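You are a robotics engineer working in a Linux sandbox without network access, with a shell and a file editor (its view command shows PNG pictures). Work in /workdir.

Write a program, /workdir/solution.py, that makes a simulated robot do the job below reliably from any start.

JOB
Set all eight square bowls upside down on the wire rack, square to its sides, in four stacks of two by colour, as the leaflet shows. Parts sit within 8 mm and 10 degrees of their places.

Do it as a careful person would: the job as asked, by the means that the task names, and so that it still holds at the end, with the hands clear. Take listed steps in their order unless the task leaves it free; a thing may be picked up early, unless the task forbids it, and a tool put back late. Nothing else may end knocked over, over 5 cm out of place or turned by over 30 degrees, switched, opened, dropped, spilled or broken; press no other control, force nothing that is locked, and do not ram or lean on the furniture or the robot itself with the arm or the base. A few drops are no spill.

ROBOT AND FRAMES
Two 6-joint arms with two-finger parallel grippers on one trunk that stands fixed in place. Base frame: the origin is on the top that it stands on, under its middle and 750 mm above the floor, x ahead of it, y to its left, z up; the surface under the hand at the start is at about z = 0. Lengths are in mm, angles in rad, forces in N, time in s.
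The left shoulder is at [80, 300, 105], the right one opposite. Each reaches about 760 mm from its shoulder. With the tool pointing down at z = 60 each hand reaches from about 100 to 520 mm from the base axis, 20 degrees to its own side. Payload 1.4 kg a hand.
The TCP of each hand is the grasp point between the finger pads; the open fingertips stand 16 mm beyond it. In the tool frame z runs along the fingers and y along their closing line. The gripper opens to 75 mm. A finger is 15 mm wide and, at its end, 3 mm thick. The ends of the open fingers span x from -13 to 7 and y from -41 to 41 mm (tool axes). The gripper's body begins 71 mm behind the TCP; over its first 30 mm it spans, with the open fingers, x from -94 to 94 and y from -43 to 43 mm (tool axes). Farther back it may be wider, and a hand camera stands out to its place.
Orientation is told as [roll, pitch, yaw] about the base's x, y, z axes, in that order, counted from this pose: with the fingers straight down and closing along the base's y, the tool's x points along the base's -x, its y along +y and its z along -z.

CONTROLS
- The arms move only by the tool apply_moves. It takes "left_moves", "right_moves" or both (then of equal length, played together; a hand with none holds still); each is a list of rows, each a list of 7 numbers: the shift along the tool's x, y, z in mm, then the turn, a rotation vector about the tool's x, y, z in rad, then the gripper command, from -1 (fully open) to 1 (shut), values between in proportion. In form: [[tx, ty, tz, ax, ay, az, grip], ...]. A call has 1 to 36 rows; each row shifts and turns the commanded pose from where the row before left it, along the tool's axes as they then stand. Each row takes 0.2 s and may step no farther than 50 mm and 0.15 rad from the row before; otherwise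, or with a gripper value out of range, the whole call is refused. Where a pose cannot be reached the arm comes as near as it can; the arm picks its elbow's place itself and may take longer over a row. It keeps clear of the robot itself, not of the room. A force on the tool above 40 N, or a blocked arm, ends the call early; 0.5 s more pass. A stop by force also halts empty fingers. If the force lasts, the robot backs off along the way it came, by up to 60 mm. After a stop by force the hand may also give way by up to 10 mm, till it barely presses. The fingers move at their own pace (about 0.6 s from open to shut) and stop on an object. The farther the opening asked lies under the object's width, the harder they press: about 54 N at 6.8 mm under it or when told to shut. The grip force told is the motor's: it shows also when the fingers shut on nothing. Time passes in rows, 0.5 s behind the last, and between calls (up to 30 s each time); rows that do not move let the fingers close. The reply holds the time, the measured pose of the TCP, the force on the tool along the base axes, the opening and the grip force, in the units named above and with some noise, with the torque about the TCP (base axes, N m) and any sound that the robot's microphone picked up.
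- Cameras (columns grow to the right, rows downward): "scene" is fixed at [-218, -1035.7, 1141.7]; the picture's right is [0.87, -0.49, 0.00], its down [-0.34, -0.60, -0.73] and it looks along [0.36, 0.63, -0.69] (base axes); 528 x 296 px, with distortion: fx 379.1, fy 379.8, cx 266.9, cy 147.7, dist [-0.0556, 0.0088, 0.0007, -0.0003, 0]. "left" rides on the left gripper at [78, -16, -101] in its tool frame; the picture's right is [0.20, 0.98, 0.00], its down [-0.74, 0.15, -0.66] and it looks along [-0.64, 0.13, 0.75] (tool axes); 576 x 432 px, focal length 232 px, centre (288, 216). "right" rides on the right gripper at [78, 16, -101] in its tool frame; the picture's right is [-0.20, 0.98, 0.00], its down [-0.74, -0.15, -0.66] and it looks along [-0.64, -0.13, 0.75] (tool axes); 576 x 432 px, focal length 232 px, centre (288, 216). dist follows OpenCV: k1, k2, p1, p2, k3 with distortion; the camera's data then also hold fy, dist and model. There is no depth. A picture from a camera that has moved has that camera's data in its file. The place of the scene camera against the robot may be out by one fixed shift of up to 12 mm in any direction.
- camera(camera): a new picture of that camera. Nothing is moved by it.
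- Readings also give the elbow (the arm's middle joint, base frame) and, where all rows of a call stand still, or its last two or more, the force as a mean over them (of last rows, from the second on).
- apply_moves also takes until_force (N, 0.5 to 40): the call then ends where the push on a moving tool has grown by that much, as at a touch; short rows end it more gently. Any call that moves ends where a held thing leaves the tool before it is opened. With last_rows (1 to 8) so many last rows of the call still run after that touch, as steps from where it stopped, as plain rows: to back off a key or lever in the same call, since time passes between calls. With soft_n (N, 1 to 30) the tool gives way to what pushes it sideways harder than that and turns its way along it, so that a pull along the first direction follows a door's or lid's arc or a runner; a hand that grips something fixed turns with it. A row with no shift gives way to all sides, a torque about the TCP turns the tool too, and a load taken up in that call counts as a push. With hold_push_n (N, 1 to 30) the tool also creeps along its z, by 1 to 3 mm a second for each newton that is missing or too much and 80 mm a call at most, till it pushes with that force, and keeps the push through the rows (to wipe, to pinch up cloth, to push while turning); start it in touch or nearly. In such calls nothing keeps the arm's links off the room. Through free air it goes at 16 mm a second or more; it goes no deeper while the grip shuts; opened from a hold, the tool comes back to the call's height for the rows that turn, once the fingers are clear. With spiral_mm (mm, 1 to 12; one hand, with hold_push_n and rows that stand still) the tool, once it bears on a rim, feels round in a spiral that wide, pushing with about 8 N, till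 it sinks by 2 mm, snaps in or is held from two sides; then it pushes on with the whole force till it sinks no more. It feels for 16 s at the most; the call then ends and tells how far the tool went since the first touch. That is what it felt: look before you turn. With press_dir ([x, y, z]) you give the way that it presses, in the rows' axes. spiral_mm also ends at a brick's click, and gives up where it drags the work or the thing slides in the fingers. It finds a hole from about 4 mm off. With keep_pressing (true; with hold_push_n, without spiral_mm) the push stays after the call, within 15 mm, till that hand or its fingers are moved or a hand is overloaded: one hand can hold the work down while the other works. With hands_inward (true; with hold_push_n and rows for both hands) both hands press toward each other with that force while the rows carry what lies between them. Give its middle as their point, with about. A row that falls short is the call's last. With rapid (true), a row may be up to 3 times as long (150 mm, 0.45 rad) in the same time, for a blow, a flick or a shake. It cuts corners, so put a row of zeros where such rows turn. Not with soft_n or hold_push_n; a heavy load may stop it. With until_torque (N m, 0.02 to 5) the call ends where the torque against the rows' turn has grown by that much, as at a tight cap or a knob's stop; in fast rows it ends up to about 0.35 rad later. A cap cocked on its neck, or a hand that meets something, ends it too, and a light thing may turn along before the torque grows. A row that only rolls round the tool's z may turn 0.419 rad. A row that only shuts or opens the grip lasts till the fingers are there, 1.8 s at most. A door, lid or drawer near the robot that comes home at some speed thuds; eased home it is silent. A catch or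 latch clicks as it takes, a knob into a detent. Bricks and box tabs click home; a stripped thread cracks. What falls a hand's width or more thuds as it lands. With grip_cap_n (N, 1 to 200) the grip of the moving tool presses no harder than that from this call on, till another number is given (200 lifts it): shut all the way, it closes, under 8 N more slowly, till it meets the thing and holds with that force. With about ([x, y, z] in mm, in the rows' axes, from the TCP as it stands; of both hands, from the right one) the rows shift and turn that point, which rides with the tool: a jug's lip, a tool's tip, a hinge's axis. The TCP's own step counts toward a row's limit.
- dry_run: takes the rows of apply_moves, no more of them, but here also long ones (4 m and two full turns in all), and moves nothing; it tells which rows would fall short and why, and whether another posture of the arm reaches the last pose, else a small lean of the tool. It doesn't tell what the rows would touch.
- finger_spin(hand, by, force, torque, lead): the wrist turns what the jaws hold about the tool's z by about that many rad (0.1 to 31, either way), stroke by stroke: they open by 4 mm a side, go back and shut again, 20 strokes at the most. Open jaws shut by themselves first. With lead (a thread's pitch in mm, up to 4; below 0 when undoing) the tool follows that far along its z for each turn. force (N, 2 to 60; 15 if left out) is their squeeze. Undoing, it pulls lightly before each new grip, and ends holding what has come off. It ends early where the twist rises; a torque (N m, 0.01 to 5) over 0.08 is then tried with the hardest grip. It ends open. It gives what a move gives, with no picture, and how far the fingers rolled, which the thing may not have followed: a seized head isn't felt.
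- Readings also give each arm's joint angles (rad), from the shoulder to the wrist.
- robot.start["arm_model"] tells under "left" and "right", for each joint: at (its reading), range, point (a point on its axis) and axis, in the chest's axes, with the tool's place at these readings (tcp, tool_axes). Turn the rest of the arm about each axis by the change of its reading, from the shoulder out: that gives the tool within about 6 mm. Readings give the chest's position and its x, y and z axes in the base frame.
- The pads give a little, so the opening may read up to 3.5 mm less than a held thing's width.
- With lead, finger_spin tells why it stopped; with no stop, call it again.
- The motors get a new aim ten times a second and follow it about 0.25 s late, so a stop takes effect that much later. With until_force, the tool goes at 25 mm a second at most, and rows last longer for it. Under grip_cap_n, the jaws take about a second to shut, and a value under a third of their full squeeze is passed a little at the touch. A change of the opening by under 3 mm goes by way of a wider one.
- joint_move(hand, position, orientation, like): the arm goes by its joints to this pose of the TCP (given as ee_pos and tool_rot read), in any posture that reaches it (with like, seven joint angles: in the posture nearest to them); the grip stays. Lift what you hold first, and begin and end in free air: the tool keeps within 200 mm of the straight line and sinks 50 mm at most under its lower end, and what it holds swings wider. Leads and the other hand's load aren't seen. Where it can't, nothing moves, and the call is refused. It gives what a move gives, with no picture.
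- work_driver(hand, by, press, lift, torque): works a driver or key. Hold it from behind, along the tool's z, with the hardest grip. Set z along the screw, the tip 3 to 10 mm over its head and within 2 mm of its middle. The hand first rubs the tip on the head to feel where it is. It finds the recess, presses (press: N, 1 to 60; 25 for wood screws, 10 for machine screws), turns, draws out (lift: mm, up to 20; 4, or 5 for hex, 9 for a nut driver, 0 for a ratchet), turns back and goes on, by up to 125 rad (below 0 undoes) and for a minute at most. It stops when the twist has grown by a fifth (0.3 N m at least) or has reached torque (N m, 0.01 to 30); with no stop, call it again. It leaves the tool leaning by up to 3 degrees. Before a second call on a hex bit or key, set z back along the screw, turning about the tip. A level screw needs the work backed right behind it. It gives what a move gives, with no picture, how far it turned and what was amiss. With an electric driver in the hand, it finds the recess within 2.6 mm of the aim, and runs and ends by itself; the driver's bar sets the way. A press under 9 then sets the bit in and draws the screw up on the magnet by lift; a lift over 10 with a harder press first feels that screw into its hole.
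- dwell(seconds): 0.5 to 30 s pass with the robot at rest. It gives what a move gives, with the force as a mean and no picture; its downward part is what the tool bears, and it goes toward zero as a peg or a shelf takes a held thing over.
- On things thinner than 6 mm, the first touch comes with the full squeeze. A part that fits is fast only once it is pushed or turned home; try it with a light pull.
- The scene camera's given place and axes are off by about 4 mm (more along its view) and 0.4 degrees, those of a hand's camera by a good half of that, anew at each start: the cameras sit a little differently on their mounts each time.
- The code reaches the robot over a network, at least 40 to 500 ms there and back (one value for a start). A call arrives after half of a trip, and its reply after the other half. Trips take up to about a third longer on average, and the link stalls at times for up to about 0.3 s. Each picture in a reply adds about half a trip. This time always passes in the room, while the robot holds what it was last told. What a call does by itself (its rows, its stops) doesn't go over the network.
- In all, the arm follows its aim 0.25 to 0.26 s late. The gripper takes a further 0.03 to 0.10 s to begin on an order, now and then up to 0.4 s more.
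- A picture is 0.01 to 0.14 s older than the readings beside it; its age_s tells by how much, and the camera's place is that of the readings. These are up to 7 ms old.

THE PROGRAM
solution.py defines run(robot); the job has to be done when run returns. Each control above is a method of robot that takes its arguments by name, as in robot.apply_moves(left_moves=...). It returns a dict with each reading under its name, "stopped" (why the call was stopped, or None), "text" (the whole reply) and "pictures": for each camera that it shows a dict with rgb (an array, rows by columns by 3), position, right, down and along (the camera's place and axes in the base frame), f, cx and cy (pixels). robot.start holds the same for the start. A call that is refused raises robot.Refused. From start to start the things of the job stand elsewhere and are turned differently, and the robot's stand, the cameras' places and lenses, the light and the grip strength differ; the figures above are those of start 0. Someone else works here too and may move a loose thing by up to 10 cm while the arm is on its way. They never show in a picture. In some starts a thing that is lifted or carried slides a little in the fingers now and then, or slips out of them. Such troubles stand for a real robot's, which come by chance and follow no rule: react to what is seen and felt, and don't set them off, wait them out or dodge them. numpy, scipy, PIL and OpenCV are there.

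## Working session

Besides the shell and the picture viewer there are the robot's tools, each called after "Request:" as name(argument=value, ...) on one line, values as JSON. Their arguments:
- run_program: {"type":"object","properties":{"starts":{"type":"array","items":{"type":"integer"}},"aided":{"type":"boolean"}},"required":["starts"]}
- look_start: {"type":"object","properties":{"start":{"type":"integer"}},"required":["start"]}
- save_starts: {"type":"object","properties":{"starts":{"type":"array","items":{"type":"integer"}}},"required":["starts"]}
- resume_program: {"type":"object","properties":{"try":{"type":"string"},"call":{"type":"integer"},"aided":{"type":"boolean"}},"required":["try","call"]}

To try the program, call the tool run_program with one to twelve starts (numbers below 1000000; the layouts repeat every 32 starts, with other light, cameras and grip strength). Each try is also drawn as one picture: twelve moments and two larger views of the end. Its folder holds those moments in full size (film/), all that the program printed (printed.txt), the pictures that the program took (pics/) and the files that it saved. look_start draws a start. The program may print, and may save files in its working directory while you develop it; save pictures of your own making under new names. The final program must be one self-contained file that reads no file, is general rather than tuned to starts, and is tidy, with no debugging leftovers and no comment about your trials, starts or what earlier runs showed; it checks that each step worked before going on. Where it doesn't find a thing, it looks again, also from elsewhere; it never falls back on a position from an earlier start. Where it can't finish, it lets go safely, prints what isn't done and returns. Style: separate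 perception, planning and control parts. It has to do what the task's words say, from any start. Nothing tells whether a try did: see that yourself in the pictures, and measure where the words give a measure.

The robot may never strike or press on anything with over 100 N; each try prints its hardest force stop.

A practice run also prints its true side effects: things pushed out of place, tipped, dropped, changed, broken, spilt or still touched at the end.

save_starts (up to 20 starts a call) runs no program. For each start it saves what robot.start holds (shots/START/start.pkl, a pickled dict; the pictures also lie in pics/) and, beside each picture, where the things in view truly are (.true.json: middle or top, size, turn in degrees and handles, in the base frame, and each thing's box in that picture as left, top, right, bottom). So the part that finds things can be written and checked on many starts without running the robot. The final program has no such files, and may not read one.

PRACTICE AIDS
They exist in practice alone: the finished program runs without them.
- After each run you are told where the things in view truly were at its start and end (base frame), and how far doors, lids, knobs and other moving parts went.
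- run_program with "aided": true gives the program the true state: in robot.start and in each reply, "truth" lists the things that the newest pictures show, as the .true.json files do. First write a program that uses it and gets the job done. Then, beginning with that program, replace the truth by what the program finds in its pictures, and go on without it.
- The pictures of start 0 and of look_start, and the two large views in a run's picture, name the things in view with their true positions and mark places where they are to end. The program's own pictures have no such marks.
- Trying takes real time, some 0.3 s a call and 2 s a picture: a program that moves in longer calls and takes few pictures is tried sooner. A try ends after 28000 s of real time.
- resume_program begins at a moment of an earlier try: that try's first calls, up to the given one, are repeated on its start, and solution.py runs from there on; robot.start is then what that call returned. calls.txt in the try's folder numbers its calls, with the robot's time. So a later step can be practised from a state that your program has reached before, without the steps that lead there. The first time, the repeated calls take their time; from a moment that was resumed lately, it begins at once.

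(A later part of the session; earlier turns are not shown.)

View /workdir/runs/035_start8/film.png

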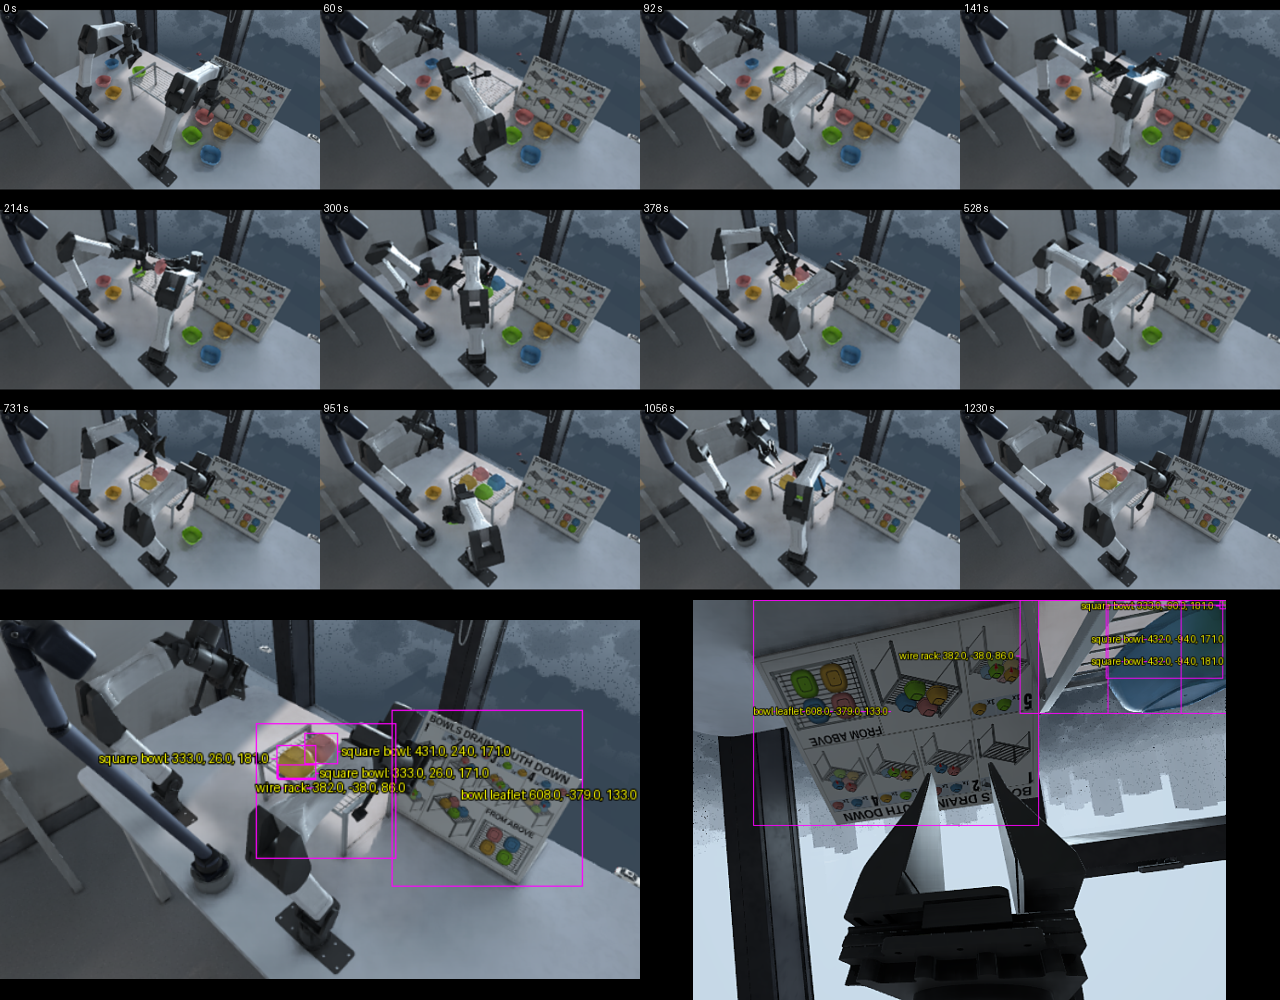

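```bash
cd /workdir; awk '$1>=252 && $1<=318' runs/035_start3/trace.txt | grep -E "==|pink|PRINT|grip|route" | cut -c1-165 | head -50; echo;  awk '$1>=135 && $1<=168' runs/035_start13/trace.txt | grep -E "==|yellow|PRINT|grip|route|part" | cut -c1-165
```

```text
253  465.0   trk right pink True m 0.98 s 0.83 n1 est [-236.6  -70.6   91.1] tilt 2 err [-2.6 -0.6  2.1] ttilt 1 ('inhand', [0.5, -0.3, 1.7, 2.4, -0.3, 1.0], 'w', 2.
253  465.0 == hand_over right pink
255  473.2   trk right pink True m 0.91 s 0.85 n1 est [ 33.3  79.4 315.6] tilt 124 err [ 0.3 -3.6  1.6] ttilt 123 ('inhand', [-0.0, 1.0, -0.6, 1.6, -0.2, 1.6], 'w', 
258  476.9   grip left 75.0 75.3 0.1 [1.2, 0.6, 0.7] 1.0s other 2.6
261  480.8   trk left pink True m 0.79 s 0.81 n2 est [ 30.7  79.2 277.4] tilt 126 err [-2.3  1.2  2.4] ttilt 126 ('inhand', [-5.0, 0.7, -3.0, 1.8, 2.4, 2.2], 'w', 2.
265  483.9   trk left pink None m 0.70 s 0.82 n2 est [ 30.7  78.9 277.1] tilt 126 err [-2.3  0.9  2.1] ttilt 126 ('inhand', [-5.0, 0.7, -3.0, 1.8, 2.4, 2.2], 'w', 2.
265  483.9 PRINT the pink bowl is not seen where it was
265  483.9 == recover
266  485.4   grip left 36.0 36.0 0.2 [-1.0, 0.5, -0.9] 1.5s other 2.6
269  488.3   trk right pink True m 0.91 s 0.85 n1 est [ 37.2  83.2 309.6] tilt 123 err [-2.8  0.2  1.6] ttilt 123 ('inhand', [-1.4, 1.2, -0.7, 2.1, 3.0, 2.3], 'w', 2
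269  488.3 == hand_over right pink
272  495.5   trk right pink True m 0.90 s 0.85 n1 est [ 39.9  77.8 325.2] tilt 119 err [-0.1 -0.2  0.2] ttilt 121 ('inhand', [-1.0, 0.9, -3.4, -0.1, 3.3, 1.6], 'w', 
274  498.6   grip left 75.0 75.1 0.2 [3.1, -0.2, 2.7] 1.1s other 2.6
277  502.5   trk left pink True m 0.76 s 0.82 n2 est [ 41.3  78.6 272.8] tilt 122 err [-1.7  0.6  1.8] ttilt 122 ('inhand', [-3.8, 1.5, -2.7, 1.9, 4.3, 1.5], 'w', 2.
281  505.9   trk left pink True m 0.76 s 0.83 n2 est [ 41.1  78.3 273. ] tilt 121 err [-1.9  0.3  2. ] ttilt 122 ('inhand', [-4.8, 0.2, -2.5, 2.0, 4.5, 2.9], 'w', 2.
283  508.4   grip left 67.0 72.3 47.3 [1.6, 0.5, 4.9] 1.0s other 2.6
285  510.6   grip left 75.0 74.8 0.0 [-1.1, 1.1, -1.0] 0.9s other 2.6
287  512.5   grip left 67.0 72.8 49.0 [-0.1, 2.4, 1.2] 0.9s other 2.6
289  515.1   grip right 6.0 6.7 0.0 [0.2, 0.1, 1.3] 1.3s other 72.0
290  518.8 == lower left pink  
291  518.8   trk left pink True m 0.85 s 0.61 n2 est [ 42.6  60.4 209.9] tilt 178 err [-2.4  1.4  0.9] ttilt 179 ('inhand', [-3.2, 0.4, 1.9, 1.5, -2.0, 0.4], 'w', 72
295  523.5   grip left 75.0 75.2 0.1 [2.7, -3.6, 1.3] 1.4s other 35.8
297  525.7   grip left 67.0 67.1 0.0 [3.5, -2.8, 1.9] 1.1s other 35.8
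297  525.7 == inspect
299  529.8   trk left pink True m 0.91 s 0.73 n1 est [ 47.2  57.1 184.7] tilt 177 err [-2.8  1.1  2.7] ttilt 177 None
301  533.7   trk right pink True m 0.99 s 0.77 n1 est [ 48.7  56.  184.3] tilt 177 err [-1.3  0.   2.3] ttilt 177 None
301  533.7 == take pink
303  538.2   grip left 75.0 75.1 0.0 [0.9, -2.8, 1.8] 1.0s other 35.8
306  542.4   trk left pink True m 0.80 s 0.62 n17 est [ 49.7  59.  182. ] tilt 179 err [-0.3  3.   0. ] ttilt 177 159.4
311  546.7   trk left pink True m 0.80 s 0.62 n17 est [ 49.3  58.4 182.2] tilt 179 err [-0.7  2.4  0.2] ttilt 177 159.4
313  549.5   grip left 67.0 72.9 49.7 [1.8, -3.1, 4.1] 0.9s other 35.8
316  552.9   trk left pink True m 0.81 s 0.71 n2 est [ 52.4  51.1 244.2] tilt 167 err [-1.6  0.1  1.2] ttilt 167 ('inhand', [0.1, 0.7, -0.4, 2.6, -0.4, 2.9], 'w', 72
316  552.9 == stack left pink
317  557.1 PRINT the pink bowl has slipped from the left hand
317  557.1 PRINT stopped in row 14 (left hand): the held thing left the tool; the commanded pose is now the measured one
317  557.1 == recover
318  558.0   grip left 75.0 75.2 0.0 [1.2, -1.0, 0.9] 0.9s other 35.8
318  558.0 == inspect

136  274.5 == take yellow
138  281.8   grip right 36.0 36.0 0.1 [1.1, 1.2, 1.8] 1.2s other 35.7
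140  288.4   trk right yellow True m 1.00 s 0.76 n1 est [-95.1 243.3  27.4] tilt 1 err [-5.1  3.3  5.4] ttilt 0 0.0
143  291.5   trk right yellow True m 1.00 s 0.79 n1 est [-92.5 242.3  27.8] tilt 1 err [-2.5  2.3  5.8] ttilt 0 0.0
145  294.7   grip right 0.0 2.3 52.6 [-0.1, 1.4, 1.9] 1.4s other 35.7
147  296.7   trk right yellow True m 0.97 s 0.82 n1 est [-114.   242.4   76.8] tilt 3 err [-3.   3.4  6.8] ttilt 4 ('inhand', [2.0, 0.6, 2.5, 1.9, -0.4, 1.7], 'w', 2
147  296.7 == hand_over right yellow
149  304.7   trk right yellow True m 0.99 s 0.82 n1 est [-50.3  58.2 268.9] tilt 106 err [ 1.7 -2.8  1.9] ttilt 106 ('inhand', [0.7, -0.4, 3.9, 2.2, 4.5, 1.9], 'w', 
152  309.0   grip left 75.0 74.7 0.0 [1.2, 0.5, 0.9] 1.1s other 2.2
155  315.7   trk left yellow True m 0.79 s 1.00 n2 est [-43.3  60.7 219.3] tilt 109 err [ 5.7 -0.3 -0.7] ttilt 106 ('inhand', [7.4, 2.0, 0.1, 4.3, 0.2, 2.4], 'w', 2.
158  318.5   trk left yellow True m 0.82 s 0.87 n2 est [-42.6  61.9 219. ] tilt 110 err [ 6.4  0.9 -2. ] ttilt 106 ('inhand', [9.7, 2.7, -2.0, 3.1, 1.3, -1.7], 'w', 
160  321.9   grip left 67.0 72.8 48.3 [-2.5, 2.9, 0.5] 1.6s other 2.2
162  324.8   grip right 6.0 6.5 0.0 [-3.1, -1.7, -1.6] 1.4s other 72.8
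163  329.0   part left 72.8 48.3 [1.1 0.7] 4.2s
163  329.0 == lower left yellow  
164  329.0   trk left yellow True m 0.88 s 0.93 n2 est [-56.1  62.9 193.1] tilt 168 err [ 0.9  0.9 -3.9] ttilt 175 ('inhand', [-3.5, -3.0, -1.6, -12.3, -10.5, -5.5],
164  329.0 PRINT the yellow bowl has slid in the fingers
164  329.0 == recover
166  331.2   trk left yellow True m 0.90 s 0.93 n1 est [-51.5  62.  233.8] tilt 174 err [ 1.5  0.  -4.2] ttilt 176 ('inhand', [-3.6, -2.7, -1.8, -13.6, -10.2, -7.6],
166  331.2 == stack left yellow
168  338.8 PRINT the yellow bowl has slipped from the left hand
168  338.8 PRINT stopped in row 12 (left hand): the held thing left the tool; the commanded pose is now the measured one
168  338.8 == recover
```

```bash
cd /workdir; wc -l src/*.py
```

```text
    86 src/a_geometry.py
    54 src/b1_things.py
   133 src/b2_robot.py
   125 src/c1_view.py
    38 src/c2_fingers.py
    82 src/c3_bowls.py
   107 src/c4_rack.py
   143 src/c5_world.py
   276 src/c6_world.py
   130 src/e1_space.py
   312 src/e2_plans.py
   147 src/g1_arm.py
   370 src/g2_job.py
  2003 total
```

```bash
cd /workdir; cat src/g2_job.py
```

```text
class Job:
    """Does the job step by step, each chosen from what is known of the world at that moment."""

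    MOST_STEPS, MOST_SEARCH_LOOKS = 200, 160

    def __init__(self, robot):
        self.robot = robot
        self.world = World(robot.start)
        self.planner = Planner(self.world)
        self.drive = Drive(robot, self.world)
        self.limbs = list(self.world.limbs.values())
        self.grasps, self.ways_out = {}, {}
        self.search_from = [limb.tool[:3, 3] for limb in self.limbs]
        self.search_looks, self.inspected = 0, False

    def way_out(self, limb):
        """What is left of the straight way by which a hand leaves a tight place."""
        way = self.ways_out[limb]
        passed = len(way) > 1 and apart(limb.tool, way[-1])[0] < apart(way[0], way[-1])[0]
        return way[1:] if passed else way

    def back_out(self, limb):
        way = self.way_out(limb)
        del self.ways_out[limb]
        self.drive.glide(limb, *way)

    def travel(self, limb, joints):
        if limb in self.ways_out:
            leaving = straight(limb, *self.way_out(limb))
            route = self.planner.route(limb, leaving[-1], joints)
            del self.ways_out[limb]
            paces = np.repeat([1.5 * SLOW, BRISK], [len(leaving), len(route)])
            self.drive.follow(limb, np.vstack([leaving, route]), paces)
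        elif np.abs(joints - limb.joints).max() > 0.03:
            self.drive.follow(limb, self.planner.route(limb, limb.joints, joints))

    def come_near(self, limb, pose, grasp):
        """Goes to where the last, straight stretch to a bowl's pose begins."""
        self.travel(limb, limb.model.joints(pose @ grasp.at(FAR)))
        self.ways_out[limb] = list(pose @ grasp.at([NEAR, FAR]))

    def make_room(self, limb, tools=None):
        """Folds the other arm away, clear of these poses of the tool."""
        other = self.world.other(limb)
        postures = limb.joints if tools is None else np.vstack([limb.joints, limb.model.joints(tools)])
        self.travel(other, self.planner.rest(other, postures))

    def view(self, limb):
        return HandView(self.robot.camera(camera=limb.name)["pictures"][limb.name], limb, self.world.other(limb))

    def look(self, limb, bowl=None):
        """Takes a picture, and tells whether a bowl was found in it."""
        return bowl in self.world.sight_bowls(self.view(limb), bowl)

    def watch(self, limb, unlike=(), clear_of=None):
        """Finds the rack, from another place if the first does not show it, and gives the bowls that were seen."""
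        unlike = list(unlike)
        for _ in range(4):
            self.travel(limb, self.planner.rack_viewpoint(limb, unlike, clear_of))
            view = self.view(limb)
            if self.world.sight_rack(view) or self.world.sight_rack(view, widely=True):
                return self.world.sight_bowls(view)
            unlike.append(limb.joints)
        raise Setback("the rack is not to be seen")

    def calibrate(self):
        """Lets each hand see the rack in several postures."""
        for limb in self.limbs:
            self.drive.follow(limb, RESTS[limb.name][:1])
        for limb in self.limbs:
            postures = []
            self.make_room(limb)
            for _ in range(4):
                self.watch(limb, unlike=postures)
                postures.append(limb.joints)

    def inspect(self):
        """Looks at the rack with each hand in turn until every stack has been seen; forgets bowls that never show."""
        world, seen, postures = self.world, [], []
        for limb in 3 * sorted(self.limbs, key=lambda limb: -limb.tool[0, 3]):
            seen += self.watch(limb, unlike=postures * (len(postures) > 1))
            postures.append(limb.joints)
            unseen = [bowl for bowl in world.uncovered() if world.on_rack(bowl) and bowl not in seen]
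            if len(postures) > 1 and not unseen:
                break
        for bowl in unseen:
            world.forget(bowl)
        self.inspected = not unseen

    def search(self):
        """Looks the table over, from where the missing bowls are likeliest outward."""
        world, postures = self.world, []
        for _ in range(2):
            spots = self.planner.spots_to_search(self.search_from)
            while len(spots) and world.missing() and self.search_looks < self.MOST_SEARCH_LOOKS:
                limb = world.limbs["left" if spots[0, 1] > 0 else "right"]
                self.make_room(limb)
                try:
                    self.travel(limb, self.planner.viewpoint(limb, spots[0], 340, 1.05, postures))
                except NoWay:
                    spots = spots[1:]
                    continue
                postures.append(limb.joints)
                view = self.view(limb)
                self.search_looks += 1
                if spots[0, 2] > DECK:
                    world.sight_rack(view)
                world.sight_bowls(view)
                spots = spots[1:][~view.in_plain_sight(spots[1:])]
        self.search_from = []

    def examine(self, bowl):
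        """Looks again at a bowl that no hand can take, and gives it up if it stays so."""
        limb, postures, seen = self.world.limbs["left" if bowl.middle[1] > 0 else "right"], [], False
        self.make_room(limb)
        for _ in range(3):
            self.travel(limb, self.planner.viewpoint(limb, bowl.middle, 280, 0.9, postures))
            postures.append(limb.joints)
            seen |= self.look(limb, bowl)
            if bowl not in self.world.bowls or self.planner.picks(bowl):
                return
        if seen:
            print(f"neither hand can take the {bowl.colour} bowl")
            bowl.given_up = True
        else:
            self.world.forget(bowl)

    def approach(self, limb, bowl, grasp):
        """Brings the open fingers round a bowl, looking twice on the way. Gives the bowl's pose."""
        pose = bowl.pose
        self.drive.grip(limb, grasp.opening)
        self.come_near(limb, pose, grasp)
        if grasp.by_base:
            self.drive.glide(limb, pose @ grasp.at(CLEAR))
        for gap, leeway in ((NEAR, 16), (0.0, 7)):
            seen = self.look(limb, bowl)
            if bowl not in self.world.bowls or not (seen or gap or len(bowl.tried) > 2):
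                raise Setback(f"the {bowl.colour} bowl is not seen where it was")
            planned, pose = pose, alike(bowl.pose, pose)
            if max(apart(pose, planned)) > leeway:
                raise Setback(f"the {bowl.colour} bowl lies elsewhere than planned")
            self.ways_out[limb][0] = pose @ grasp.at(NEAR)
            if gap or not grasp.by_base:
                self.drive.glide(limb, pose @ grasp.at(gap))
                self.drive.settle(limb, pose @ grasp.at(gap), 2.0)
            else:
                self.drive.press(limb, pose @ grasp.tool)
        return pose

    def grip(self, limb, bowl, grasp):
        """Closes the fingers on a bowl. A grip on the base that feels shallow has centred them, and is taken deeper."""
        pose = self.approach(limb, bowl, grasp)
        self.grasps[limb] = grasp
        for tries_left in (3, 2, 1, 0) if grasp.by_base else (0,):
            self.drive.grip(limb, grasp.closing)
            firm = grasp.firm(limb.width) or not tries_left
            if grasp.by_base:
                self.drive.relax(*filter(None, (limb, bowl.holder)))
            if firm and grasp.holds(limb.width - 2.5 * grasp.by_base):
                return
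            if tries_left:
                deeper = 3.5 + max(73 - limb.width, 0)
                self.drive.grip(limb, grasp.opening)
                self.drive.press(limb, shift(*deeper * pose[:3, 2]) @ limb.tool)
        raise Setback(f"the fingers found no hold on the {bowl.colour} bowl")

    def check_hold(self, limb, bowl):
        """Feels and sees how a bowl sits in the fingers, and gives the picture."""
        if not bowl.grasp.holds(limb.width):
            raise Setback(f"the {bowl.colour} bowl has slipped")
        view = self.view(limb)
        self.world.track(view, bowl)
        return view

    def check_seat(self, limb, bowl, seat):
        """Sees that a held bowl can still go to its seat, and gives that as it is now."""
        if not self.world.rack_unchanged(self.check_hold(limb, bowl)):
            self.watch(self.world.other(limb), clear_of=limb.joints)
        planned, seat = seat, alike(self.planner.seat(bowl), seat)
        if not self.planner.is_next(bowl) or max(apart(planned, seat)) > 8:
            raise Setback("what is on the rack has shifted")
        return seat

    def take(self, bowl):
        """Takes up a bowl that lies on the table or on the rack."""
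        if len(bowl.tried) > 5:
            self.world.forget(bowl)
            raise Setback(f"the {bowl.colour} bowl has to be found anew")
        limb, grasp = self.planner.pick(bowl)
        bowl.tried.append(grasp)
        self.make_room(limb, bowl.pose @ grasp.way)
        self.inspected = self.inspected and not self.world.on_rack(bowl)
        self.grip(limb, bowl, grasp)
        bowl.taken(limb, grasp)
        self.back_out(limb)
        self.check_hold(limb, bowl)

    def let_go(self, limb, bowl, pose):
        """Opens the fingers on a bowl that is just above that pose. A base that sticks in them is twisted free."""
        grasp, tool, bowl.tried = bowl.grasp, limb.tool, []
        for twist in (0.25, -0.25, 0.35, -0.35):
            held, bowl.local, bowl.holder, bowl.doubt, bowl.sightings = bowl.local, pose, None, doubt(3, 4), 0
            self.drive.grip(limb, grasp.opening)
            if not grasp.by_base:
                return
            self.drive.glide(limb, self.ways_out[limb][0])
            self.drive.grip(limb, grasp.closing)
            if not grasp.holds(limb.width):
                return
            print(f"the {bowl.colour} bowl sticks in the open fingers")
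            bowl.local, bowl.holder = held, limb
            self.drive.glide(limb, tool)
            self.drive.grip(limb, grasp.opening)
            self.drive.glide(limb, tool @ turn(y=twist), tool)
        raise Setback(f"the {bowl.colour} bowl does not come off")

    def set_down(self, limb, bowl):
        """Sets a held bowl on the table, for the hand that needs it."""
        pose, way = self.planner.spot(limb, bowl)
        self.make_room(limb, pose @ way.way)
        self.come_near(limb, pose, way)
        self.world.sight_bowls(self.check_hold(limb, bowl))
        if self.planner.crowding(pose, bowl):
            raise Setback("something is in the way on the table")
        self.drive.glide(limb, *pose @ as_held(bowl, way).at([NEAR, 3.0]))
        self.let_go(limb, bowl, pose)
        self.back_out(limb)
        bowl.support = 0.0
        self.look(limb, bowl)

    def lower(self, limb, bowl, seat, way):
        """Lets a bowl that hangs above its seat down on it, and looks at the outcome."""
        self.inspected = False
        self.ways_out[limb] = list(seat @ way.at([NEAR, FAR]))
        seat, way = self.check_seat(limb, bowl, seat), as_held(bowl, way)
        if max(apart(seat @ way.at(NEAR), self.ways_out[limb][0])) > 16:
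            raise Setback(f"the {bowl.colour} bowl has slid in the fingers")
        self.ways_out[limb][0] = seat @ way.at(NEAR)
        goal = seat @ shift(z=-8.0 if self.planner.stack(bowl.colour) else -5.0) @ way.tool
        self.drive.glide(limb, shift(z=14) @ goal, goal)
        self.drive.settle(limb, goal, 2.5, tries=2)
        self.let_go(limb, bowl, seat)
        self.inspect()

    def stack(self, limb, bowl):
        """Carries a bowl by its base to its seat."""
        seat, way = self.planner.way_to_seat(limb, as_held(bowl), self.planner.seat(bowl) @ QUARTERS)
        self.make_room(limb, seat @ way.way)
        self.come_near(limb, seat, way)
        self.drive.glide(limb, seat @ way.at(CLEAR))
        self.lower(limb, bowl, seat, way)

    def present(self, limb, bowl, pose, seat):
        """Holds a pinched bowl out at a pose above its seat, after a look from higher up."""
        planned = pose @ inverse(bowl.local)
        self.make_room(limb, planned)
        self.travel(limb, limb.model.joints(shift(z=CLEAR) @ planned))
        self.check_seat(limb, bowl, seat)
        tool = pose @ inverse(bowl.local)
        if max(apart(tool, planned)) > 7:
            raise Setback(f"the {bowl.colour} bowl has slid in the fingers")
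        self.ways_out[limb] = [limb.tool]
        self.drive.glide(limb, tool)
        self.drive.settle(limb, tool, 3.0)

    def hand_over(self, giver, bowl):
        """Passes a pinched bowl to the other hand. Its grip on the base is slight, so it has only a short way to go."""
        taker, pinch = self.world.other(giver), bowl.grasp
        pose, seat, grasp = self.planner.hand_over(giver, bowl)
        _, way = self.planner.way_to_seat(taker, grasp, seat[None])
        bowl.tried.append(grasp)
        self.present(giver, bowl, pose, seat)
        self.inspected = False
        self.grip(taker, bowl, grasp)
        self.drive.grip(giver, LOOSE)
        if not grasp.holds(taker.width - 1.5):
            raise Setback(f"the grip on the base of the {bowl.colour} bowl does not bear it")
        bowl.taken(taker, grasp)
        self.ways_out = {taker: self.ways_out[taker][-1:], giver: withdrawal(giver.tool)}
        self.drive.part(giver, pinch.opening, self.ways_out[giver], taker, seat @ shift(z=-NEAR) @ grasp.held)
        del self.ways_out[giver]
        self.lower(taker, bowl, seat, way)

    def pass_on(self, bowl):
        """Takes a held bowl to its place if it can go there now, else to the table."""
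        by_placer = bowl.holder is self.planner.placer(bowl)
        fit_to_go = bowl.grasp.by_base if by_placer else not bowl.grasp.by_base and bowl.grasp.firm(bowl.holder.width)
        if self.planner.is_next(bowl) and fit_to_go and len(bowl.tried) < 4:
            try:
                return (self.stack if by_placer else self.hand_over)(bowl.holder, bowl)
            except NoWay as setback:
                print(setback)
                self.recover()
        if bowl.holder is not None and bowl in self.world.bowls:
            self.set_down(bowl.holder, bowl)

    def step(self):
        """Does what is next; tells whether there was anything."""
        world, planner = self.world, self.planner
        held = [bowl for bowl in world.bowls if bowl.holder is not None]
        self.search_from += world.lost
        world.lost = []
        if held:
            self.pass_on(held[0])
        elif not self.inspected:
            self.inspect()
        elif world.missing() and self.search_from:
            self.search()
        elif all(bowl.given_up for bowl in planner.wanted()):
            return False
        elif bowl := planner.next_bowl():
            self.take(bowl)
        else:
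            self.examine(next(bowl for bowl in planner.wanted() if not bowl.given_up))
        return True

    def recover(self):
        """After a setback: closes on what should be held, notes what has dropped, and leaves tight places."""
        for limb in filter(self.world.held_by, self.limbs):
            self.drive.grip(limb, self.grasps[limb].closing)
            if not self.grasps[limb].holds(limb.width):
                self.world.drop(limb)
        for limb, grasp in self.grasps.items():
            if self.world.held_by(limb) is None:
                self.drive.grip(limb, grasp.opening)
        self.inspected = self.inspected and not self.world.lost
        for limb in sorted(self.ways_out, key=lambda limb: self.world.held_by(limb) is not None):
            self.back_out(limb)
        for limb in filter(self.world.held_by, self.limbs):
            self.check_hold(limb, self.world.held_by(limb))

    def attempt(self, action):
        """Does something and recovers if it fails; gives its result, or True after a setback."""
        try:
            return action()
        except Setback as setback:
            print(setback)
        for _ in range(3):
            try:
                self.recover()
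                break
            except Setback as setback:
                print(setback)
        return True

    def finish(self):
        for bowl in self.world.bowls:
            if bowl.holder is not None:
                self.attempt(lambda: self.set_down(bowl.holder, bowl))
        for limb in self.limbs:
            self.attempt(lambda: self.make_room(limb))
        undone = ORDER if self.world.rack is None else self.planner.undone()
        for colour, layer in undone:
            print(f"not done: the {('lower', 'upper')[layer]} {colour} bowl is not in its place")
        if not undone:
            print("all eight bowls are in their places")

    def run(self):
        for _ in range(3):
            if not self.attempt(self.calibrate):
                self.inspected = True
                break
        for _ in range(self.MOST_STEPS):
            if self.world.rack is None or not self.attempt(self.step):
                break
        self.finish()


def run(robot):
    Job(robot).run()
```

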